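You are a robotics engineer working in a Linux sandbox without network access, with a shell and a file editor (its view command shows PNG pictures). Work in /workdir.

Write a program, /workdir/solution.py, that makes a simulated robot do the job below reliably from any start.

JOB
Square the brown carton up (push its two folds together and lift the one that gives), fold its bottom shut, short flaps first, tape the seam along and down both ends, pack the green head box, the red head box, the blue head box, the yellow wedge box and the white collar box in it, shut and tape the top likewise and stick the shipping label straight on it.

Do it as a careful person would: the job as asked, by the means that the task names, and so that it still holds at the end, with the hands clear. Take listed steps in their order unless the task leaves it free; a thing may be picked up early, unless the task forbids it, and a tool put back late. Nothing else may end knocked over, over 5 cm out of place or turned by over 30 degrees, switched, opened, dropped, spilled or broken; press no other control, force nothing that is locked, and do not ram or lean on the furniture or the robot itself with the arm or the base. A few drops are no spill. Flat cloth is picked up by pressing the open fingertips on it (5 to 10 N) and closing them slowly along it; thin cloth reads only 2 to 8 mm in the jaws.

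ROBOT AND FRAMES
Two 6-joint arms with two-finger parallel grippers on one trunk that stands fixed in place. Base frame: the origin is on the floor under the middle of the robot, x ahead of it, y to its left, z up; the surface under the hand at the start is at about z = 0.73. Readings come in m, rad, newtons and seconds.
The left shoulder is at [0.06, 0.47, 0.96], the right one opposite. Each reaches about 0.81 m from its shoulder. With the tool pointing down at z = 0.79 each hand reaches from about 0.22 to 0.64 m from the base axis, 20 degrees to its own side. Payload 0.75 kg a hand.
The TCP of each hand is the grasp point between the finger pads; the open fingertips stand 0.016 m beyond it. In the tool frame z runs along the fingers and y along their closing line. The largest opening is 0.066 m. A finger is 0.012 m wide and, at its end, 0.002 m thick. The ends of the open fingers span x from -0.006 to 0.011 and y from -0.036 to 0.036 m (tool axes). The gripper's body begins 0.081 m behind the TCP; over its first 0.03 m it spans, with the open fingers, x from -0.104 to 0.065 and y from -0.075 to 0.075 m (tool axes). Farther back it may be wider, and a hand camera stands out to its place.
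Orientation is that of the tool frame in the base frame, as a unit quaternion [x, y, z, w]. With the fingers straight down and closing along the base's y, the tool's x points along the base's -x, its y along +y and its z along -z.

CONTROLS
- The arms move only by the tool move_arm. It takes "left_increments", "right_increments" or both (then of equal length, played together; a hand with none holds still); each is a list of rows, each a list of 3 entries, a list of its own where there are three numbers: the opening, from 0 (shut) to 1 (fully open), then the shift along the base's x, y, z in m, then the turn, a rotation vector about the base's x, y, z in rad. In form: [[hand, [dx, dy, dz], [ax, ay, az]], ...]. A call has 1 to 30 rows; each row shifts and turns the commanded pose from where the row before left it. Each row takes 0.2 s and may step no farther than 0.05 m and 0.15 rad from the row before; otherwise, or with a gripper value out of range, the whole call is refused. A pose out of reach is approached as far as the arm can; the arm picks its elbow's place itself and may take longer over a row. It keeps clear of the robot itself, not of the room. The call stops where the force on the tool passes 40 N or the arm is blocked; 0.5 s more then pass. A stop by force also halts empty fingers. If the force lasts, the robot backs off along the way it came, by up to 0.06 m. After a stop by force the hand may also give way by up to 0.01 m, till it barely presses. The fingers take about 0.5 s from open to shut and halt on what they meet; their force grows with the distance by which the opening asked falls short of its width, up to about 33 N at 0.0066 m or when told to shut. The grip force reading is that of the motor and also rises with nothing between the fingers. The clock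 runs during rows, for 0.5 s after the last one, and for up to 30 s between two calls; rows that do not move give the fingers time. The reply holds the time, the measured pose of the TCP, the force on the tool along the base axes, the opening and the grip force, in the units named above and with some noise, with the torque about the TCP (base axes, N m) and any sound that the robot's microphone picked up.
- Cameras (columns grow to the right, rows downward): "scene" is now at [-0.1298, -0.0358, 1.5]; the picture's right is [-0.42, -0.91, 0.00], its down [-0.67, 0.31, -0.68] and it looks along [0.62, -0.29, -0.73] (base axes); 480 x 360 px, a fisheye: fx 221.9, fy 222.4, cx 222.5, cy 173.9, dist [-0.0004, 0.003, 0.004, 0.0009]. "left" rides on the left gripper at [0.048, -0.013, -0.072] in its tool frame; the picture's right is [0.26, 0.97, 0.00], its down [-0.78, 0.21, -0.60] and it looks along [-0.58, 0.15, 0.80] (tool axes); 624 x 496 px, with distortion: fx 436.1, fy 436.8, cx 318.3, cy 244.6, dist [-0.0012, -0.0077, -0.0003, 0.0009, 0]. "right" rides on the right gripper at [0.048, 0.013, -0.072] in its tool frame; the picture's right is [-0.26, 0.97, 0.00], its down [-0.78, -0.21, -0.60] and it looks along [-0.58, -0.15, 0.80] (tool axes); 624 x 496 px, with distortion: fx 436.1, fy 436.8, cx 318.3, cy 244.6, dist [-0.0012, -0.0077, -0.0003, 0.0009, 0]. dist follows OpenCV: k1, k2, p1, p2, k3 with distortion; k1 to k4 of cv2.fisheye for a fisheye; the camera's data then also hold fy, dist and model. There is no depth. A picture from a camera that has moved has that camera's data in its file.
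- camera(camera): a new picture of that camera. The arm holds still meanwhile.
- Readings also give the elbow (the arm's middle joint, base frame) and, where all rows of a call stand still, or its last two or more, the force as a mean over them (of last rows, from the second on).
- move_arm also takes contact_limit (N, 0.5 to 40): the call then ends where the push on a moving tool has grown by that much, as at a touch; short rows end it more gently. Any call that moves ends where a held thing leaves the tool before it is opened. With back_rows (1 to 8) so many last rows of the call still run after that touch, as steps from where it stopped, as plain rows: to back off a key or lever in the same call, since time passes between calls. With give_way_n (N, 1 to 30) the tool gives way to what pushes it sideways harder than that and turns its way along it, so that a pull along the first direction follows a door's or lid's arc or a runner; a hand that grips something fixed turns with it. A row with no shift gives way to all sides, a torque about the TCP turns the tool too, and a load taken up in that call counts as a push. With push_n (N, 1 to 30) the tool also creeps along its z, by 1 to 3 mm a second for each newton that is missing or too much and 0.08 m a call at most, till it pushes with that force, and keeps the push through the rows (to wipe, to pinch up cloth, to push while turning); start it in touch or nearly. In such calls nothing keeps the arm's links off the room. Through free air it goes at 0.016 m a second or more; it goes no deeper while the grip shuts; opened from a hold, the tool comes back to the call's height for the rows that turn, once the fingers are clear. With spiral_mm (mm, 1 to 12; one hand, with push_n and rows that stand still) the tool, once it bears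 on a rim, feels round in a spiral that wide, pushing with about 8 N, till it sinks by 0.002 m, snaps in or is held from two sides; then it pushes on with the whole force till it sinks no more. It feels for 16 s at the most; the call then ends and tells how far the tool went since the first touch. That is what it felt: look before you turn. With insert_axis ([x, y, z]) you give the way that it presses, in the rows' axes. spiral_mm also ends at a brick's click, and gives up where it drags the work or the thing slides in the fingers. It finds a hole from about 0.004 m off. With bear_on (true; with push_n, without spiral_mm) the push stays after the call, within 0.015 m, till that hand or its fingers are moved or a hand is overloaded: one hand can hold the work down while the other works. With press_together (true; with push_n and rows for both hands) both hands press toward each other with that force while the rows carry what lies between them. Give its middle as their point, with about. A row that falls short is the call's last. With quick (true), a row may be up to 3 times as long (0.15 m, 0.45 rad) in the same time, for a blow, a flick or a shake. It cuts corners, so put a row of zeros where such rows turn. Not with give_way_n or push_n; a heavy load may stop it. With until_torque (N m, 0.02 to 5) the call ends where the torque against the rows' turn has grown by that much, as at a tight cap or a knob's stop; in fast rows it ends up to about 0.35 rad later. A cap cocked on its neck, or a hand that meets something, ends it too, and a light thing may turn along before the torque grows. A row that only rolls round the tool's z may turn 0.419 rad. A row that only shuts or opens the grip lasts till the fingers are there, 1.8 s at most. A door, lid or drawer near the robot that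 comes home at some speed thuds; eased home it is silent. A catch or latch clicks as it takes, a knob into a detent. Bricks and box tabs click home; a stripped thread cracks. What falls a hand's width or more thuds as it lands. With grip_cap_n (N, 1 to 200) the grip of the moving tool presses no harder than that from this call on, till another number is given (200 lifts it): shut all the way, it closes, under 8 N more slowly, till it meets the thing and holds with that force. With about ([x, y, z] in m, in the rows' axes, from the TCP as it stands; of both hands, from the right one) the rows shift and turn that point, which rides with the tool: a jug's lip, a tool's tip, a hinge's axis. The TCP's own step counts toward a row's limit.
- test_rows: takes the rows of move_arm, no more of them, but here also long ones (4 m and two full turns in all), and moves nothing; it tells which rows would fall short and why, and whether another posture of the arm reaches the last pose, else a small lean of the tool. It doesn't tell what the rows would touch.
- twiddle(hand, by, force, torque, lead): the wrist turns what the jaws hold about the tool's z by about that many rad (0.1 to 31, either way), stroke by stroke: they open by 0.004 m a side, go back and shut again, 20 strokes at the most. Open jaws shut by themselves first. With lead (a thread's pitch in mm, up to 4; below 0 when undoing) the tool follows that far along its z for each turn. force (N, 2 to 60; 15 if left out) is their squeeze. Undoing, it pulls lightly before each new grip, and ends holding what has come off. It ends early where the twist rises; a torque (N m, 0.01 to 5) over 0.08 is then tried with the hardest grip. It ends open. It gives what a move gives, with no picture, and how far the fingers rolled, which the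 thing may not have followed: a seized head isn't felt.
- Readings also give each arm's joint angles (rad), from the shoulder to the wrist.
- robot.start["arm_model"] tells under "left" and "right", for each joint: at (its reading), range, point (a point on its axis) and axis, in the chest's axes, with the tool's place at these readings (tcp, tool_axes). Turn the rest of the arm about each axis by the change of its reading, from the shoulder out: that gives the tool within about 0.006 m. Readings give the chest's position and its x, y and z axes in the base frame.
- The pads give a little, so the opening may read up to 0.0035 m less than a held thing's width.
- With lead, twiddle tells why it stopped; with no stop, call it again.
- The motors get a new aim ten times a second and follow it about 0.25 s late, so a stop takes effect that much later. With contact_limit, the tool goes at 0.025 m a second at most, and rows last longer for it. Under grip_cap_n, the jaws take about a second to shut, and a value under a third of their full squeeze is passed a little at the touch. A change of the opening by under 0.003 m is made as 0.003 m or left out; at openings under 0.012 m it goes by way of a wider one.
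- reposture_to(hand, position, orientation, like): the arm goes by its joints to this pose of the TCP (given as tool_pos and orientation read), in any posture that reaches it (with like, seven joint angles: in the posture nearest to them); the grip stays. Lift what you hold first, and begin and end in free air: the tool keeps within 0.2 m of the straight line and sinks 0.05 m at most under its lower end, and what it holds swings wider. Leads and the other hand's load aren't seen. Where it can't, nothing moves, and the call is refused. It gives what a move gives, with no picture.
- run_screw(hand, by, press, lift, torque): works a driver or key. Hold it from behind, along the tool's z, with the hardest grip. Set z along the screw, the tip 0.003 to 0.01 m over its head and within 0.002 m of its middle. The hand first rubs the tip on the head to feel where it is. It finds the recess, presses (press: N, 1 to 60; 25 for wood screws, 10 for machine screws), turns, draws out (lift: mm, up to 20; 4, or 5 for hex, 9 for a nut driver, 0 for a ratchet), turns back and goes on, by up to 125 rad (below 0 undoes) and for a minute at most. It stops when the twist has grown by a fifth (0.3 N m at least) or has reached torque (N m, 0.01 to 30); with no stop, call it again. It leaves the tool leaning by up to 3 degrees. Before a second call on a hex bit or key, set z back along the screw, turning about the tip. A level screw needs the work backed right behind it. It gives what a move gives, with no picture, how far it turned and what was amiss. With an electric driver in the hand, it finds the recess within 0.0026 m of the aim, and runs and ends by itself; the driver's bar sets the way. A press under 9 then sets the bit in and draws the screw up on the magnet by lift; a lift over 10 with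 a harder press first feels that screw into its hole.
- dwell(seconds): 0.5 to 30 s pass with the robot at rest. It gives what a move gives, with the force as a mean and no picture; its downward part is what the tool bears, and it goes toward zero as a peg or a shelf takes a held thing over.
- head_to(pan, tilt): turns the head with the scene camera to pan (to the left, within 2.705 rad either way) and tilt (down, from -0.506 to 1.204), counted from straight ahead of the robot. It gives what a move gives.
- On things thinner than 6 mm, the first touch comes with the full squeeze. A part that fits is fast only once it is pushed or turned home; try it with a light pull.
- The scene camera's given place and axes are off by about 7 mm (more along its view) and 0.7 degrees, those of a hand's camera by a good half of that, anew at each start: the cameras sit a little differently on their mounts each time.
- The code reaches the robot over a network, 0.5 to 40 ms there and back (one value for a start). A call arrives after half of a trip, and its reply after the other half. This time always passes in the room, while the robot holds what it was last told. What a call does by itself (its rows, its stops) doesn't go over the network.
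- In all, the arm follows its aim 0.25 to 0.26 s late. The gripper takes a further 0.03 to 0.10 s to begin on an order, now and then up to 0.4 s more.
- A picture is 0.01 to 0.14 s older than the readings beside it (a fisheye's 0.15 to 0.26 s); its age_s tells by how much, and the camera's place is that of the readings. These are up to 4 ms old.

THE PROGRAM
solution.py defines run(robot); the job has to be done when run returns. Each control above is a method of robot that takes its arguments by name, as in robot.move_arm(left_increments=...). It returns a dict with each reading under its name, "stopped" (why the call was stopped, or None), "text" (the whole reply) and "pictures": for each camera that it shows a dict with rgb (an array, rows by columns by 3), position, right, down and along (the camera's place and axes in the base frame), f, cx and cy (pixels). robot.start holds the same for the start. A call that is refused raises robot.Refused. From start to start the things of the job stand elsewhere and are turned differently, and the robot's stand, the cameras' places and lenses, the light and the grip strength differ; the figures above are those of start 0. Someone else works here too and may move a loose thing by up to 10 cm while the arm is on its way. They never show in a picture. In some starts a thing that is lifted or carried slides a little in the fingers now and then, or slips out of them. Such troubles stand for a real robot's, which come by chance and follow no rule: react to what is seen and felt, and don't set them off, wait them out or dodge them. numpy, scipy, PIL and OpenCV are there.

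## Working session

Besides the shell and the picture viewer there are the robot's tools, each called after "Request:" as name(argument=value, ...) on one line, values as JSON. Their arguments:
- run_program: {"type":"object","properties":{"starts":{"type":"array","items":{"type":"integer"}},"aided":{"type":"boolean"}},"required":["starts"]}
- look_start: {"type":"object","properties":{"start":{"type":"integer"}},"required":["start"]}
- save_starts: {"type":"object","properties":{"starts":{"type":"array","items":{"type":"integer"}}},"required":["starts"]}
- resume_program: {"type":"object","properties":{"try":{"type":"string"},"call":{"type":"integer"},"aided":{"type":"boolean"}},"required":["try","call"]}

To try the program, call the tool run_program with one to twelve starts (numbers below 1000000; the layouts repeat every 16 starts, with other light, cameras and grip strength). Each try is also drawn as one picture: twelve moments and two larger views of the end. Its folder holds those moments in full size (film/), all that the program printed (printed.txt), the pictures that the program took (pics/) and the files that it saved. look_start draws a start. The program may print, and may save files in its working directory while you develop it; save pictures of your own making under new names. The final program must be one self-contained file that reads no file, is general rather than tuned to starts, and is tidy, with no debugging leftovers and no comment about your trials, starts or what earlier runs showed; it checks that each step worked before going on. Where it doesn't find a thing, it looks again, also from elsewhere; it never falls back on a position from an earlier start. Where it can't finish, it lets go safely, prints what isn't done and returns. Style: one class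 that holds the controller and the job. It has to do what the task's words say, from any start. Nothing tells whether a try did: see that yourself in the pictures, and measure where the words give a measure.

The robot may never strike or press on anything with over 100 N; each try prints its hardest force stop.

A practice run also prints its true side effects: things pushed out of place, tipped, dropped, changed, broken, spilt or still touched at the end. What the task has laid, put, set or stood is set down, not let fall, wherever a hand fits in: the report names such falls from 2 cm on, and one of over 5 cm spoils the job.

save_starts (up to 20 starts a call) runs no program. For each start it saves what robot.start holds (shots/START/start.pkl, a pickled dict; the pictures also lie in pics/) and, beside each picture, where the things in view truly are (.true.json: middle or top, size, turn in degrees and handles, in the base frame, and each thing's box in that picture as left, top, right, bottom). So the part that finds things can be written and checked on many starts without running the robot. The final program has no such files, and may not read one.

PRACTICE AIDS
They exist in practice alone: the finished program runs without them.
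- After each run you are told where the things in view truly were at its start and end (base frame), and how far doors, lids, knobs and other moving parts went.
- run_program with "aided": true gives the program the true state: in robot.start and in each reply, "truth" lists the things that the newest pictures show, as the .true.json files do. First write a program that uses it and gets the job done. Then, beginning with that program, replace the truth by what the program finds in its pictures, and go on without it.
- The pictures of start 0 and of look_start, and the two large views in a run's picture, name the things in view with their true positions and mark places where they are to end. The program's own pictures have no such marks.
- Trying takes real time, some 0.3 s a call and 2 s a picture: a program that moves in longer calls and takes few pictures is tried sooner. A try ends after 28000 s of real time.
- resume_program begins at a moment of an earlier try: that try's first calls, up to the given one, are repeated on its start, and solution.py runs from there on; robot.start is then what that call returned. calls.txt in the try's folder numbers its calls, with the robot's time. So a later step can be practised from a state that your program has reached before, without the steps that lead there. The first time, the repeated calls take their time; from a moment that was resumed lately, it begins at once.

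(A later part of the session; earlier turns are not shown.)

```bash
cd /workdir && cat dev/harness.py dev/x.py solution.py p.sh v.sh z.sh mont.py; cat dev/dry.py; ls runs | tail -30
```

```text
import pickle, os, time, glob, json, numpy as np
np.set_printoptions(precision=4,suppress=True,linewidth=160)
class Rec:
    """wraps the robot: logs every call with the job's state, for study and for resuming"""
    def __init__(s,robot,n0=0):
        s.r=robot; s.start=robot.start; s.Refused=robot.Refused; s.n=n0; s.job=None; s.truth=robot.start.get('truth'); s.f=open('log.pkl','wb'); s.t0=time.time()
    def __getattr__(s,name):
        fn=getattr(s.r,name)
        def call(**kw):
            r=fn(**kw); s.n+=1
            if 'truth' in r: s.truth=r['truth']
            pickle.dump((s.n,name,kw,r),s.f); s.f.flush()
            if r.get('stopped'): print(f'   [{s.n}] stopped:',r['stopped'])
            for l in r['text'].split('\n'):
                if ('sound' in l or 'short' in l or 'heard' in l or 'note' in l) and name!='test_rows': print(f'   [{s.n}]',l.replace('out of reach, approached as far as the arm can','SHORT').replace('(1 is at the shoulder)','')[:160])
            return r
        return call
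    def mark(s,job,name=''):
        d={k:v for k,v in job.__dict__.items() if k not in('robot',)}
        pickle.dump(d,open(f'state_{s.n}.pkl','wb')); print(f'== mark {name} call {s.n} t={job.now.get("time_s")} real={time.time()-s.t0:.0f}')
    def T(s): return {t['name']:t for t in s.truth or []}
    def carton(s):
        T=s.T(); o=[]
        if 'brown carton' in T:
            t=T['brown carton']; o.append('fw('+' '.join(f'{x*1000:.0f}' for x in t['centre'])+f") y{t['yaw']:.0f} t{t['tilt']}")
        elif 'brown carton inside' in T: t=T['brown carton inside']; o.append(f"in{t['top']} yaw{t['yaw']}")
        for n,t in sorted(T.items()):
            if n.startswith('brown carton') and 'now' in t and abs(t['now'])>=1.5 and 'right wall' not in n and 'back wall' not in n: o.append(''.join(w[0] for w in n.split()[2:4])+f":{t['now']:.0f}")
        return ' '.join(o)
def restore(job,run,n):
    p=glob.glob(f'/workdir/runs/{run}*/state_{n}.pkl')[0]
    job.__dict__.update(pickle.load(open(p,'rb'))); job.robot.n=n
def load(run):
    p=glob.glob(f'/workdir/runs/{run}*/log.pkl')[0]; f=open(p,'rb'); o=[]
    while True:
        try: o.append(pickle.load(f))
        except EOFError: return o
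def cal0(J):
    J.off['right']=np.radians([.5,-.4,.3,-1.7,-.2,-3.8]); J.off['left']=np.radians([0,-.1,.2,-.1,-.2,-.2])
    J.mount['right']=np.r_[.0005,.0027,.005,np.radians([-.49,.1,-.1])]; J.mount['left']=np.r_[.0023,-.001,-.0063,np.radians([-.66,-.07,-.17])]
    for h in J.goal: J.goal[h]=J.tool(h)
def reporter(R,J,hands=('left','right')):
    def rep(tag=''):
        f=lambda v,k=1000:' '.join(f'{x*k:.0f}' for x in v)
        print(R.n,tag,*[f"{h[0].upper()}({f(J.tool(h)[:3,3])}) e({f(-J.miss(h)[:3])}) F({f(J.force(h),1)}) w{J.width(h)*1000:.0f}" for h in hands],'|',R.carton())
    return rep
def tip(p,R,off=(.0035,0,.017)): 
    import base; return base.pose(np.asarray(p,float)-R@np.array(off),R)
def others(R,skip=('carton','box','label','feeder','leaflet','sheet')):
    for t in R.truth or []:
        if 'tape' in t['name'] or not any(k in t['name'] for k in skip): print('    ',{k:v for k,v in t.items() if k not in('box','foot_top_z')})
def gunpose(R,J):
    t=R.T().get('red tape gun')
    if not t: return 'gun unseen'
    import base; Ti=base.inv(J.tool('right')); H=base.apply(Ti,t['handles'][0]); C=base.apply(Ti,t['centre']); d=C-H
    return f"gun tilt {t['tilt']} H({H[0]*1000:.0f} {H[1]*1000:.0f} {H[2]*1000:.0f}) droop {np.degrees(np.arcsin(d[2]/.0934)):.0f} twist {np.degrees(np.arctan2(d[1],d[0]))+10.3:.0f}"
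def true_carton(R):
    """carton frame (x to the left wall, y to the back, z to the top), shear and flap angles from whatever parts the truth lists"""
    import base,vis; T=R.T(); names={'f':'front','r':'right','b':'back','l':'left'}
    sh=None
    for n,k in (('left',0),('right',0),('back',1)):
        t=T.get(f'brown carton {n} wall')
        if t: sh=180-t['now'] if k else t['now']
    fl={}
    for w in 'frbl':
        for e,en in (('b','bottom'),('t','top')):
            t=T.get(f'brown carton {names[w]} {en} flap')
            if t: fl[w+e]=t['now']
    A,B=[],[]
    for n,S,h in vis.carton(sh or 90,fl):
        key='brown carton' if n=='f' else f'brown carton {names[n[0]]} '+('wall' if len(n)==1 else ('bottom flap' if n[1]=='b' else 'top flap'))
        if key in T: A.append(S[:3,3]); B.append(T[key]['centre'])
    A=np.array(A); B=np.array(B); U,_,V=np.linalg.svd((B-B.mean(0)).T@(A-A.mean(0))); Rm=U@np.diag([1,1,np.linalg.det(U@V)])@V
    return base.pose(B.mean(0)-Rm@A.mean(0),Rm),sh,fl
def cstate(R):
    try: C,sh,fl=true_carton(R)
    except Exception as e: return 'carton?'
    f=lambda v,k:' '.join(f'{x*k:.0f}' for x in v)
    return f"C({f(C[:3,3],1000)}) x({f(C[:3,0],100)}) z({f(C[:3,2],100)}) sh{sh} "+' '.join(f'{k}{v:.0f}' for k,v in fl.items() if abs(v)>1.5)
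Rec.carton=cstate
def gunerr(R,J):
    t=R.T().get('red tape gun')
    if not t: return '  gun unseen'
    import base; Ti=base.inv(J.tool('right')@J.TG); H=base.apply(Ti,t['handles'][0]); C=base.apply(Ti,t['centre']); d=C-H
    return f"  gun H({H[0]*1000:.0f} {H[1]*1000:.0f} {H[2]*1000:.0f}) droop {-np.degrees(np.arcsin(d[2]/.0934)):.0f} twist {np.degrees(np.arctan2(d[1],d[0]))-10.3:.0f}"
def true_gun(R,guess):
    """gun pose (origin at the handle point) from the truth, near the guess"""
    import base; from scipy.optimize import least_squares
    t=R.T().get('red tape gun')
    if not t: return None
    Hd,C=np.array(t['handles'][0]),np.array(t['centre']); d=np.array([.0919,.0167,0]); half=np.array(t['size'])/2
    def res(x):
        M=base.expm(x[3:])@guess[:3,:3]; p=x[:3]; e=np.abs(M[2])@half; c=p+M@d
        return np.r_[(p-Hd)/.0005,(c-C)/.0005,(np.degrees(np.arccos(M[2,2]))-t['tilt'])/.5,(2*e-np.diff(t['foot_top_z']))/.002,x[3:]/.3]
    x=least_squares(res,np.r_[Hd,0,0,0]).x; return base.pose(x[:3],base.expm(x[3:])@guess[:3,:3])
from job import *
VIEWS={'left':((.38,.03),[(-180,15,-60),(-120,45,-120),(30,45,150),(-30,30,-90),(-90,45,150)]),'right':((.37,-.2),[(-30,15,60),(60,45,-150),(90,45,120),(-60,45,-150),(-180,30,90)])}
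def run(robot):
    R=Rec(robot); J=Base(R); J.obstacles=lambda:ROOM+[span((0,-.8,.7),(.9,.5,.82)),span((.66,-.7,.7),(1.,.2,1.0))]; t0=time.time()
    park={'left':pose([.3,.55,1.05],aim(0,0,0)),'right':pose([.22,-.7,1.05],aim(-50,0,0))}
    for h in HANDS: J.go(h,park[h])
    R.head_to(pan=-1.0,tilt=.9); J.look('scene'); R.head_to(pan=-.4,tilt=1.0); J.look('scene')
    J.go('right',eye('right',[.43,-.56,.76],.29,aim(0,0,0))); J.look('right')
    for h in ('right','left'):
        c,V=VIEWS[h]
        for v in V: J.go(h,eye(h,[*c,.735],.36,aim(*v))); J.look(h)
        if h=='right': J.go(h,eye(h,[.55,-.06,.8],.28,aim(50,45,0))); J.look(h)
        J.go(h,park[h])
    print(J.now['time_s'],time.time()-t0,time.strftime('%T'))
import sys; sys.dont_write_bytecode=True; sys.path.insert(0,'/workdir/dev')
def run(robot):
    import shutil,traceback; shutil.copy('/workdir/dev/x.py','x.py')
    import x
    try: x.run(robot)
    except Exception as e: print('FAILED',repr(e)[:300],[f'{f.name}:{f.lineno}' for f in traceback.extract_tb(e.__traceback__)][1:])
    finally: print(' '*1500+'.')
#!/bin/bash
R=$(ls -d /workdir/runs/${RUN}* | tail -1); echo $R $(date +%T); grep -v '^          ' $R/printed.txt | grep -v 'changed by as much as was asked' | cut -c1-${W:-220}
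#!/bin/bash
# v.sh cols scale [first [count]] : montage of the newest run's pictures
rm -f /workdir/tmp/a.png; R=$(ls -d /workdir/runs/${RUN}* | tail -1); F=($(ls $R/pics/*.png | grep -v '/000_' | grep -E "${ONLY:-.}"))
python3 /workdir/mont.py /workdir/tmp/a.png $1 $2 rot ${F[@]:${3:-0}:${4:-99}}
#!/bin/bash
# z.sh x y w h scale [first [count]] : zoomed crops of the newest run's scene pictures
R=$(ls -d /workdir/runs/${RUN}* | tail -1); F=($(ls $R/pics/*.png | grep -v '/000_' | grep -E "${ONLY:-scene}"))
python3 - $1 $2 $3 $4 $5 ${F[@]:${6:-0}:${7:-99}} <<'P'
import sys,cv2,numpy as np,os
x,y,w,h=map(int,sys.argv[1:5]); s=float(sys.argv[5]); o=[]
for f in sys.argv[6:]:
    im=cv2.imread(f)
    if 'scene' not in f: im=im[::-1,::-1]
    im=cv2.resize(im[y:y+h,x:x+w],None,fx=s,fy=s,interpolation=cv2.INTER_CUBIC); im=np.clip(im*min(2.2,max(1,235/np.percentile(im,99))),0,255).astype(np.uint8)
    cv2.putText(im,os.path.basename(f)[:3],(3,14),0,.5,(0,255,255)); o.append(im)
c=max(1,min(len(o),int(1400//(w*s)))); o+=[o[0]*0]*(-len(o)%c)
cv2.imwrite('/workdir/tmp/a.png',np.vstack([np.hstack(o[i:i+c]) for i in range(0,len(o),c)]))
P
import sys, cv2, numpy as np, os
# mont.py out cols scale [rot] files...
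out,cols,scale=sys.argv[1],int(sys.argv[2]),float(sys.argv[3])
fs=sys.argv[4:]
rot=False
if fs[0]=='rot': rot=True; fs=fs[1:]
ims=[]
for f in fs:
    im=cv2.imread(f)
    if rot and 'scene' not in f: im=im[::-1,::-1].copy()
    im=cv2.resize(im,None,fx=scale,fy=scale,interpolation=cv2.INTER_CUBIC if scale>1 else cv2.INTER_AREA)
    g=min(2.2,max(1,235/np.percentile(im,99)))
    im=np.clip(im*g,0,255).astype(np.uint8)
    cv2.putText(im,os.path.basename(f)[:-4],(3,14),0,0.5,(0,255,255),1)
    ims.append(im)
H=max(i.shape[0] for i in ims);W=max(i.shape[1] for i in ims)
rows=(len(ims)+cols-1)//cols
M=np.zeros((rows*H,cols*W,3),np.uint8)
for k,i in enumerate(ims): M[k//cols*H:k//cols*H+i.shape[0],k%cols*W:k%cols*W+i.shape[1]]=i
cv2.imwrite(out,M)
"""ideal-kinematics stand-in for the robot: python3 dev/dry.py  (uses the restore(...) in x.py)"""
import sys,re,os,copy; sys.dont_write_bytecode=True; sys.path.insert(0,'/workdir/dev')
from base import *
import harness
class Dry:
    class Refused(Exception): pass
    def __init__(s,run,n):
        import pickle,glob
        st=pickle.load(open(glob.glob(f'/workdir/runs/{run}*/state_{n}.pkl')[0],'rb')); s.state=dict(st['now']); s.cmd=dict(st['sent']); s.pics={}
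        for k,name,kw,r in harness.load(run):
            if k<=n:
                s.pics.update(r.get('pictures') or {})
                if 'truth' in r: s.state['truth']=r['truth']
        s.start=s.state
    def q(s,h): return np.delete(np.array(s.state[h+'_joint angles']),2)
    def put(s,h,T,q):
        s.state=dict(s.state); s.cmd[h]=T; s.state[h+'_tool_pos']=T[:3,3]; s.state[h+'_orientation']=Rot.from_matrix(T[:3,:3]).as_quat(); s.state[h+'_joint angles']=np.insert(q,2,0); s.state['stopped']=None; s.state['text']=''
    def move_arm(s,**kw):
        for h in HANDS:
            for i,(g,d,a) in enumerate(kw.get(h+'_increments',[])):
                assert np.linalg.norm(d)<=.05 and np.linalg.norm(a)<=.15,(d,a)
                T=pose(s.cmd[h][:3,3]+d,expm(a)@s.cmd[h][:3,:3]); q0=s.q(h); q=ik(h,T,q0,np.sign(q0[4]))
                assert margin(q)>0,('DRY out of reach',h,i,T[:3,3],None if q is None else np.degrees(q).round())
                if np.abs(q-q0).max()>.6: print('DRY jump',h,np.degrees(q0).round(),np.degrees(q).round())
                s.put(h,T,q); s.state[h+'_width']=g*.066
        return s.state
    def reposture_to(s,hand,position,orientation,like):
        T=pose(position,Rot.from_quat(orientation).as_matrix()); s.put(hand,T,ik(hand,T,np.delete(like,2))); return s.state
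    def camera(s,camera): return dict(s.state,text='',pictures={camera:dict(s.pics.get(camera) or dict(position=np.zeros(3),right=[1,0,0],down=[0,1,0],along=[0,0,1]))})
    def dwell(s,**kw): return s.state
    def head_to(s,**kw): return s.state
if __name__=='__main__':
    run,n=re.search(r"restore\(J,'(\w+)',(\d+)\)",open('/workdir/dev/x.py').read()).groups()
    os.makedirs('/tmp/dry',exist_ok=True); os.chdir('/tmp/dry'); import x,io,contextlib
    b=io.StringIO()
    try:
        with contextlib.redirect_stdout(b): x.run(Dry(run,int(n)))
        print('dry ok')
    finally: print('\n'.join(l for l in b.getvalue().split('\n') if 'DRY' in l or l.startswith('#') or len(sys.argv)>1))
039_start0
040_start0
041_start0
042_start0
043_start0
044_start0
045_start0
046_start0
047_start0
048_start0
049_start0
050_start0
051_start0
052_start0
053_start0
053_start1
053_start2
053_start3
054_start10
054_start11
054_start12
054_start13
054_start14
054_start15
054_start4
054_start5
054_start6
054_start7
054_start8
054_start9
```

```bash
cd /workdir && for r in 017 020 021 023; do echo "#### $r"; cat runs/${r}_start0/x.py; RUN=$r W=190 ./p.sh | tail -24; done
```

```text
#### 017
from base import *
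from harness import *
def run(robot):
    R=Rec(robot); J=Base(R); cal0(J); rep=reporter(R,J)
    def wall(): return R.T()['brown carton left wall']
    fl=np.array([.355,-.03,.73]); fr=np.array([.355,-.40,.73]); u=np.array([0,1.,0])
    RL=lambda t:aim(-90,t,-90); RR=aim(90,25,90)
    J.move(left=[tip([.355,.06,.9],aim(-90,10,-45)),tip(fl+u*.012+UP*.03,RL(25))],right=[tip([.355,-.44,.88],aim(45,10,45)),tip(fr-u*.012+UP*.03,RR)],grips={'left':0,'right':0})
    J.move(left=tip(fl+u*.012+UP*.012,RL(25)),right=tip(fr-u*.012+UP*.012,RR),speed=.1); J.settle('left','right',n=2)
    z={}
    for h in HANDS:
        J.move(**{h:sh(J.goal[h],-UP*.03)},speed=.02,contact_limit=4,keep=True); z[h]=apply(J.tool(h),[.0035,0,.017])[2]
    print(z,np.degrees(J.joints('left')),np.degrees(J.joints('right'))); fl[2]=z['left']-.002; fr[2]=z['right']+.003
    J.move(left=tip(fl+u*.005,RL(25)),right=tip(fr-u*.005,RR),speed=.03); J.settle('right',n=2,tol=.001); J.look('scene'); R.mark(J)
    X=np.array([1.,0,0]); L=lambda f,t=25:tip(fl+f/24*(-u*.018-X*.014),RL(t))
    arc=lambda a:.15*np.array([0,np.cos(np.radians(2))-np.cos(np.radians(a)),np.sin(np.radians(a))-np.sin(np.radians(2))])
    Q=lambda f,a:tip(fr+f/24*(u*.037-X*.012)+arc(a)-UP*.00008*a,RR)
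    J.move(left=L(24),right=Q(24,2),speed=.03,keep=True); rep(wall()['now'])
    for f,a in ((24,5),(24,9),(22,14),(19,22),(15,32),(12,45)):
        J.move(left=L(f),right=Q(f,a),speed=.03,keep=True); rep(a)
    R.mark(J)
    J.move(left=L(10,48),right=Q(10,47),speed=.05,turn=.3,keep=True); rep()
    for a in (60,75,90,100):
        J.move(left=L(7,48),right=[Q(7,a-7),Q(7,a)] if 0 else Q(7,a),speed=.05,keep=True); rep(a)
    J.look('scene'); R.mark(J)
    J.move(right=sh(J.goal['right'],-u*.08),speed=.04); rep('free'); R.dwell(seconds=5); rep(); R.dwell(seconds=20); rep(); J.look('scene'); R.mark(J)
/workdir/runs/017_start0 13:23:20
{'left': np.float64(0.7272973547760964), 'right': np.float64(0.7302124589731651)} [53.1132 48.5868 80.5006 27.6739 33.4034 32.3721] [ -7.2193  26.4134 131.3219  50.3057  35.1796 -45.7793]
== mark  call 10 t=12.2 real=19
11 2.0 L(365 -19 742) e(21 22 2) F(-8 28 15) w0 R(360 -405 748) e(13 -35 -0) F(1 -24 -1) w0 | fw(360 -137 732) y-91 t0 lw:2
12 5 L(365 -19 742) e(21 22 2) F(-8 27 16) w0 R(362 -405 754) e(15 -35 -2) F(2 -23 -3) w0 | fw(361 -137 732) y-91 t0 lw:4
13 9 L(366 -19 742) e(21 22 2) F(-8 28 15) w0 R(363 -404 766) e(16 -35 -0) F(2 -24 -2) w0 | fw(361 -137 732) y-91 t0 lw:9
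14 14 L(366 -19 743) e(20 20 2) F(-6 22 15) w0 R(361 -401 779) e(14 -33 0) F(0 -22 -1) w0 | fw(361 -137 732) y-91 t0 lw:14
15 22 L(366 -19 743) e(19 18 2) F(-2 17 11) w0 R(361 -396 799) e(12 -29 1) F(-0 -19 2) w0 | fw(361 -138 732) y-91 t0 lw:22
16 32 L(366 -19 742) e(17 15 2) F(-1 14 13) w0 R(361 -386 821) e(10 -25 1) F(-1 -18 5) w0 | fw(361 -138 732) y-91 t0 lw:31
17 45 L(366 -19 742) e(15 13 2) F(-0 11 11) w0 R(362 -366 849) e(10 -21 3) F(-4 -16 9) w0 | fw(361 -139 732) y-91 t0 lw:45
== mark  call 17 t=21.7 real=42
18  L(368 -14 739) e(16 11 2) F(-0 10 4) w0 R(363 -362 852) e(9 -18 2) F(-3 -12 8) w0 | fw(362 -138 732) y-91 t0 lw:47
19 60 L(368 -14 739) e(13 8 2) F(-1 6 4) w0 R(359 -329 869) e(4 -8 0) F(-0 -5 0) w0 | fw(362 -139 732) y-92 t0 lw:62
20 75 L(368 -14 739) e(13 8 2) F(-0 4 3) w0 R(358 -290 882) e(3 -5 -0) F(-1 -3 -2) w0 | fw(362 -139 733) y-92 t0 lw:79
21 90 L(367 -15 739) e(13 8 2) F(0 4 3) w0 R(358 -253 887) e(3 -6 1) F(-4 -4 1) w0 | fw(362 -140 737) y-92 t2 lw:92
22 100 L(369 -13 739) e(15 9 3) F(-0 11 2) w0 R(365 -242 880) e(10 -22 -3) F(-5 -14 0) w0 | fw(366 -139 734) y-90 t1 lw:98
== mark  call 23 t=28.7 real=60
24 free L(366 -16 739) e(11 7 2) F(0 3 3) w0 R(355 -301 880) e(0 -0 -3) F(4 1 -1) w0 | fw(359 -141 736) y-92 t2 lw:73
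25  L(366 -16 739) e(11 7 2) F(0 3 3) w0 R(355 -301 880) e(0 -0 -3) F(4 1 -1) w0 | fw(359 -142 736) y-92 t2 lw:74
26  L(366 -16 739) e(11 7 2) F(0 3 3) w0 R(355 -301 880) e(0 -0 -3) F(4 1 -1) w0 | fw(358 -143 736) y-92 t2 lw:74
== mark  call 27 t=31.2 real=115
..............................................................................................................................................................................................
#### 020
from base import *
from harness import *
def run(robot):
    R=Rec(robot); J=Base(R); restore(J,'017',27); rep=reporter(R,J); Y=np.array([0,1.,0])
    L0=J.tool('left')
    J.move(left=sh(L0,Y*.005),right=sh(J.goal['right'],-Y*.06),speed=.06); J.look('scene'); rep('free')
    C,s0,_=true_carton(R); x=C[0,3]; yf=C[1,3]+np.cos(np.radians(s0))*.075
    d=lambda a:np.array([0,-np.cos(np.radians(a)),np.sin(np.radians(a))])
    A=np.array([x,yf+.11,.7335]); B=A-Y*.22
    Q=lambda a,p,dz,t=18:tip(B+d(a)*.15+UP*(.0035+dz)+Y*(.066+p),aim(90,t,90),(.0035,.033,.017))
    print(apply(Q(s0,0,0),[0,-.033,.017]),apply(Q(s0,0,0),[0,.033,.017]))
    J.move(right=[sh(J.goal['right'],UP*.03),Q(s0,-.02,.05),Q(s0,-.015,.006)],grips={'right':1}); J.settle('right'); rep('ready'); R.mark(J)
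    J.move(left=sh(L0,-Y*.004-UP*.002),right=Q(s0,.012,.006),speed=.05,keep=True); rep()
    for a in (55,70,85,95):
        J.move(right=Q(a,.012,.003),speed=.05,keep=True); rep(a)
    J.move(right=Q(95,.006,-.004),speed=.03,keep=True); rep('pin')
    J.move(left=[sh(L0,Y*.05+UP*.01),sh(L0,Y*.2+UP*.15)]); rep('left gone'); J.look('scene'); R.mark(J)
    J.move(right=Q(100,.004,-.004,3),speed=.05,turn=.3,keep=True); rep()
    for top in (125,140,155):
        J.move(right=[Q(a,.002,-.004,3) for a in range(105,top+1,5)] if top==125 else [Q(a,0,-.004,3) for a in range(int(s1)+2,top+1,2)],speed=.05,keep=True); J.look('scene'); rep(top); R.mark(J)
        J.move(right=[Q(a,0,-.002,3) for a in range(top,95,-5)]+[Q(95,0,.03,3)],speed=.05,keep=True); J.look('scene'); rep('free'); R.mark(J)
        C,s1,_=true_carton(R); B=np.array([C[0,3],C[1,3]+np.cos(np.radians(s1))*.075-.11,.7335])
        if s1<85: break
        J.move(right=[Q(s1,0,.02,3),Q(s1,0,-.004,3)],speed=.05,keep=True)
/workdir/runs/020_start0 13:23:20
29 free L(362 -17 739) e(-4 -6 0) F(3 -5 0) w0 R(356 -359 881) e(1 1 -2) F(4 0 -1) w0 | C(357 -201 781) x(2 100 0) z(100 -2 0) sh39.19999999999999 
[ 0.3603 -0.3659  0.8114] [ 0.3603 -0.3031  0.8318]
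31 ready L(362 -16 739) e(-4 -5 -0) F(2 -5 -0) w0 R(362 -355 843) e(1 -0 -0) F(0 -0 2) w66 | C(357 -201 781) x(2 100 0) z(100 -2 0) sh39.19999999999999 
== mark  call 31 t=61.3 real=9
32  L(368 -16 739) e(2 4 2) F(-3 7 3) w0 R(357 -335 841) e(-3 -7 -3) F(-3 -6 4) w66 | C(357 -197 783) x(2 100 0) z(100 -2 0) sh40.599999999999994 
33 55 L(373 -13 739) e(7 8 2) F(-3 9 4) w0 R(360 -310 861) e(-1 -12 -8) F(-3 -11 8) w66 | C(359 -182 793) x(2 100 -0) z(100 -2 -0) sh52.0 
34 70 L(374 -12 739) e(9 8 2) F(-4 10 6) w0 R(362 -271 884) e(2 -8 -3) F(-1 -5 7) w66 | C(362 -162 804) x(2 100 0) z(100 -2 0) sh70.0 
35 85 L(374 -12 739) e(9 8 2) F(-4 9 6) w0 R(362 -230 893) e(2 -5 -2) F(-2 -5 6) w66 | C(362 -139 809) x(2 100 1) z(100 -2 0) sh88.3 
36 95 L(374 -12 739) e(9 8 2) F(-2 8 3) w0 R(362 -207 892) e(2 -9 -3) F(-4 -8 7) w66 | C(362 -127 809) x(2 100 1) z(100 -2 0) sh98.6 
37 pin L(374 -12 739) e(9 8 2) F(-3 10 3) w0 R(363 -206 892) e(3 -2 3) F(-2 -5 15) w66 | C(362 -127 809) x(2 100 1) z(100 -2 -0) sh99.0 
38 left gone L(368 178 891) e(3 -6 2) F(3 -2 -2) w0 R(363 -203 890) e(3 1 2) F(2 0 8) w66 | C(362 -125 807) x(2 100 -0) z(100 -2 0) sh100.1 
== mark  call 39 t=70.4 real=33
40  L(367 179 891) e(1 -5 2) F(4 -1 -3) w0 R(363 -191 897) e(3 -0 1) F(1 -1 8) w66 | C(362 -120 806) x(2 100 -0) z(100 -2 0) sh104.1 
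42 125 L(367 179 891) e(1 -5 2) F(2 -2 -3) w0 R(359 -135 867) e(-2 -2 -4) F(-2 -2 3) w66 | C(356 -95 791) x(1 100 -0) z(100 -1 0) sh130.4 
== mark  call 42 t=73.9 real=42
44 free L(367 179 891) e(1 -5 2) F(3 -1 -2) w0 R(355 -207 916) e(-6 0 -16) F(0 1 -1) w66 | C(353 -168 805) x(1 100 -0) z(100 -1 0) sh72.4 
== mark  call 44 t=76.6 real=49
..............................................................................................................................................................................................
#### 021
from job import *
def run(robot):
    R=Rec(robot); J=Job(R); restore(J,'020',42); rep=Job.rep=staticmethod(reporter(R,J)); J.see()
    d=lambda a:np.array([0,-np.cos(np.radians(a)),np.sin(np.radians(a))])
    T0=J.goal['right']; s0=J.shear; Q=lambda a:sh(T0,.15*(d(a)-d(s0)))
    J.move(right=[Q(a) for a in (135,140,146)],speed=.05,keep=True,wait=1); rep('max')
    J.move(right=[sh(Q(a),UP*.002) for a in range(140,88,-5)]+[sh(Q(90),UP*.04)],speed=.06,keep=True); J.see(); rep('free'); R.mark(J)
    J.tumble((.34,-.04,0),vis.carton()); J.see(); rep(); R.mark(J)
    W=J.rim()
    def at(h,a,r,tilt):
        g=-SG[h]; f=np.radians(a); p=np.array([g*(.11-r*np.sin(f)+.005*np.cos(f)),0,-.004+r*np.cos(f)+.005*np.sin(f)])
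        return W@tip(p,aim(180 if g>0 else 0,tilt,-90 if g>0 else 90))
    J.move(**{h:[sh(J.goal[h],UP*.05),sh(at(h,0,.05,35),W[:3,0]*.03*-SG[h])] for h in HANDS},grips={h:0 for h in HANDS}); J.settle(*HANDS); rep(); print([np.degrees(J.joints(h)).round() for h in HANDS]); R.mark(J)
    for top in (60,90,120):
        J.move(**{h:[at(h,a,.045,max(5,35-a*.3)) for a in range(0 if top==60 else top-70,top+1,10)] for h in HANDS},speed=.06,keep=True,wait=1); J.look('scene'); rep(top)
        J.move(**{h:[at(h,a,.045,max(5,35-a*.3)) for a in range(top,top-81,-10)] for h in HANDS},speed=.08,keep=True,wait=2); J.look('scene'); rep('free'); R.mark(J)
50 half L(356 30 953) e(-0 -0 -0) F(-3 2 2) w66 R(349 -332 959) e(-0 -0 -0) F(-2 -1 0) w66 | C(354 -152 808) x(-0 100 -0) z(100 0 0) sh83.5 
   [51] stopped: stopped in row 19 (right hand): the force on the tool passed its limit at 43 N (the readings are from after the stop); the commanded pose is now the measured one
51 down L(342 73 872) e(-0 -0 -0) F(2 -2 -2) w66 R(368 -155 923) e(-0 -0 -0) F(2 1 3) w66 | C(357 -135 810) x(-0 100 0) z(100 0 -4) sh96.1 ft2 bt4
   [52] stopped: stopped in row 9 (right hand): the force on the tool passed its limit at 45 N (the readings are from after the stop); the commanded pose is now the measured one
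52 off L(343 104 872) e(-0 -0 -0) F(-2 1 -1) w66 R(379 -209 918) e(-0 -0 -0) F(-2 -2 3) w66 | C(359 -160 807) x(-1 100 0) z(100 1 -5) sh70.0 ft3 bt4
53  L(343 104 872) e(-0 -0 -0) F(-2 1 -1) w66 R(379 -209 918) e(-0 -0 -0) F(-2 -2 3) w66 | C(359 -159 806) x(-1 100 -0) z(100 1 -5) sh69.9 ft3 bt3
== mark  call 53 t=93.3 real=42
56  L(359 -5 913) e(-1 -0 -1) F(-4 4 0) w0 R(365 -314 914) e(0 0 -0) F(0 -0 -2) w0 | C(355 -159 804) x(-2 100 0) z(100 2 0) sh69.8 bt2
[array([51., 28., 85., 31., 43., 33.]), array([  7.,   2., 125.,  45.,  57., -15.])]
== mark  call 56 t=97.8 real=48
58 60 L(364 -82 891) e(3 -1 -3) F(-4 8 -1) w0 R(366 -243 898) e(2 -5 4) F(-4 -2 0) w0 | C(355 -159 804) x(-2 100 0) z(100 2 0) sh69.8 bt2
60 free L(358 -22 893) e(-2 -4 -11) F(3 -4 -1) w0 R(371 -300 913) e(6 0 9) F(1 0 2) w0 | C(350 -155 803) x(-4 100 0) z(100 4 0) sh67.7 bt2
== mark  call 60 t=101.8 real=56
   [61] left hand SHORT: row 7 (row 7: joint 2 at its end ; short by 0.005 m and 0.035 rad)
62 90 L(364 -86 885) e(-0 -0 -0) F(-1 3 -0) w0 R(366 -237 889) e(-0 -0 -0) F(-3 -3 2) w0 | C(349 -152 801) x(-5 100 -0) z(100 5 0) sh63.900000000000006 bt2
   [63] left hand SHORT: row 1 (row 1: the arm is stretched; short by 0.009 m and 0.07 rad)
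64 free L(364 -85 884) e(-0 -0 -0) F(-1 3 0) w0 R(365 -230 876) e(-0 -0 -0) F(-3 -3 0) w0 | C(347 -135 795) x(-5 100 -0) z(100 5 0) sh54.400000000000006 bt2
== mark  call 64 t=104.5 real=63
   [65] left hand SHORT: row 5 (row 5: the arm is stretched; short by 0.011 m and 0.07 rad)
66 120 L(361 -87 884) e(-0 -0 -0) F(-1 2 1) w0 R(363 -226 871) e(-0 -0 -0) F(-4 -3 1) w0 | C(347 -132 792) x(-6 100 -0) z(100 6 -0) sh51.19999999999999 bt2
   [67] left hand SHORT: row 1 (row 1: the arm is stretched; short by 0.011 m and 0.052 rad)
68 free L(361 -86 880) e(-0 -0 -0) F(-0 -1 1) w0 R(365 -228 863) e(-0 -0 -0) F(-1 -2 2) w0 | C(347 -131 788) x(-6 100 0) z(100 6 -0) sh46.69999999999999 bt2
== mark  call 68 t=106.9 real=70
..............................................................................................................................................................................................
#### 023
from job import *
def run(robot):
    R=Rec(robot); J=Job(R); restore(J,'021',46); rep=Job.rep=staticmethod(reporter(R,J,('right',))); J.see()
    J.stand((.33,-.04,0)); J.see(); rep(); R.mark(J); print([np.degrees(J.joints(h)).round() for h in HANDS])
/workdir/runs/023_start0 13:23:20
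52 at flap R(247 -271 825) e(-1 -5 -3) F(-1 -2 2) w46 | C(354 -152 808) x(-1 100 -0) z(100 1 -0) sh83.3 
54 shut R(248 -269 825) e(-0 -3 -3) F(-1 -0 0) w2 | C(354 -154 808) x(-1 100 0) z(100 1 0) sh84.6 
56 0 R(262 -232 930) e(-2 -4 -8) F(-3 -4 -1) w2 | C(349 -119 861) x(2 100 -2) z(87 -2 -50) sh84.8 
58 4 R(301 -194 977) e(-1 -2 -9) F(-3 -2 -1) w2 | C(349 -81 876) x(7 100 -0) z(50 -3 -86) sh87.8 
60 8 R(354 -159 961) e(4 -5 -1) F(-4 -5 6) w2 | C(353 -46 854) x(14 99 -0) z(0 -0 -100) sh92.0 
63  R(391 -161 993) e(-1 -2 -11) F(-7 -5 -1) w34 | C(355 -45 854) x(14 99 0) z(-0 0 -100) sh91.2 
== mark  call 63 t=97.5 real=39
[array([ 25.,  13., 123.,  72.,  45., -28.]), array([ 32.,  46.,  42.,  34., 126.,  53.])]
..............................................................................................................................................................................................
```

```bash
cd /workdir && cat dev/lay.py; python3 dev/lay.py 2>/dev/null | head -40; ls shots | head -30
```

```text
import json,glob,numpy as np,cv2,pickle
def truth(n):
    T={}
    for f in sorted(glob.glob(f'/workdir/shots/{n}/pics/*.true.json')):
        d=json.load(open(f))
        for t in (d if isinstance(d,list) else d['things']): T[t['name']]=t
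    if 'brown carton' not in T:
        t=T['brown carton back wall']; y=np.degrees(np.arctan2(t['axis'][1],t['axis'][0]))+90; u=np.array([np.cos(np.radians(y)),np.sin(np.radians(y)),0]); u*=-np.sign(u[1])
        T['brown carton']=dict(centre=list(np.array(t['centre'])-u*.15),yaw=np.degrees(np.arctan2(u[1],u[0])))
    return T
def rect(c,sz,yaw):
    a=np.radians(yaw); R=np.array([[np.cos(a),-np.sin(a)],[np.sin(a),np.cos(a)]]); return np.array(c[:2])+np.array([[1,1],[1,-1],[-1,-1],[-1,1]])*np.array(sz[:2])/2@R.T
if __name__=='__main__':
    ims=[]; S=330
    for n in range(16):
        T=truth(n); im=np.full((int(.62*S),int(1.15*S),3),255,np.uint8); px=lambda P:np.column_stack([(.42-P[:,1])*S,(.72-P[:,0])*S]).astype(np.int32)
        for v in np.arange(-.7,.5,.1): cv2.polylines(im,[px(np.array([[0,v],[1,v]]))],False,(230,230,230) if abs(v)>.01 else (170,170,170))
        for v in np.arange(.1,.8,.1): cv2.polylines(im,[px(np.array([[v,-1],[v,1]]))],False,(230,230,230))
        cv2.fillPoly(im,[px(np.array([[0,-1],[.168,-1],[.168,1],[0,1]]))],(90,90,90))
        for k,c in (('green head box',(0,160,0)),('red head box',(0,0,220)),('blue head box',(220,0,0)),('yellow wedge box',(0,200,220)),('white collar box',(150,150,150)),('label feeder',(60,60,60)),('shipping label',(200,200,255)),('carton leaflet',(200,150,200)),('red tape gun',(0,100,255))):
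            if k in T: cv2.fillPoly(im,[px(rect(T[k]['centre'],T[k]['size'],T[k]['yaw']))],c)
        t=T['brown carton']; a=np.radians(t['yaw']); u=np.array([np.cos(a),np.sin(a)])
        cv2.polylines(im,[px(rect(np.array(t['centre'][:2])+u*.075,[.37,.248],t['yaw']))],True,(40,90,160),2); cv2.polylines(im,[px(rect(t['centre'],[.22,.248],t['yaw']))],True,(40,90,160),1)
        cv2.putText(im,str(n),(3,14),0,.5,(0,0,0)); im[-1]=0; im[:,-1]=0; ims.append(im)
        print(n,[k for k in T if not any(w in k for w in ('carton','box','label'))],T.get('red tape gun',{}).get('handles'),T.get('red tape gun',{}).get('yaw'))
    cv2.imwrite('/workdir/tmp/a.png',np.vstack([np.hstack(ims[i:i+4]) for i in range(0,16,4)]))
0 [] None None
1 [] None None
2 [] None None
3 [] None None
4 [] None None
5 [] None None
6 [] None None
7 [] None None
8 [] None None
9 [] None None
10 [] None None
11 [] None None
12 [] None None
13 [] None None
14 [] None None
15 [] None None
0
1
10
11
12
13
14
15
2
3
4
5
6
7
8
9
```

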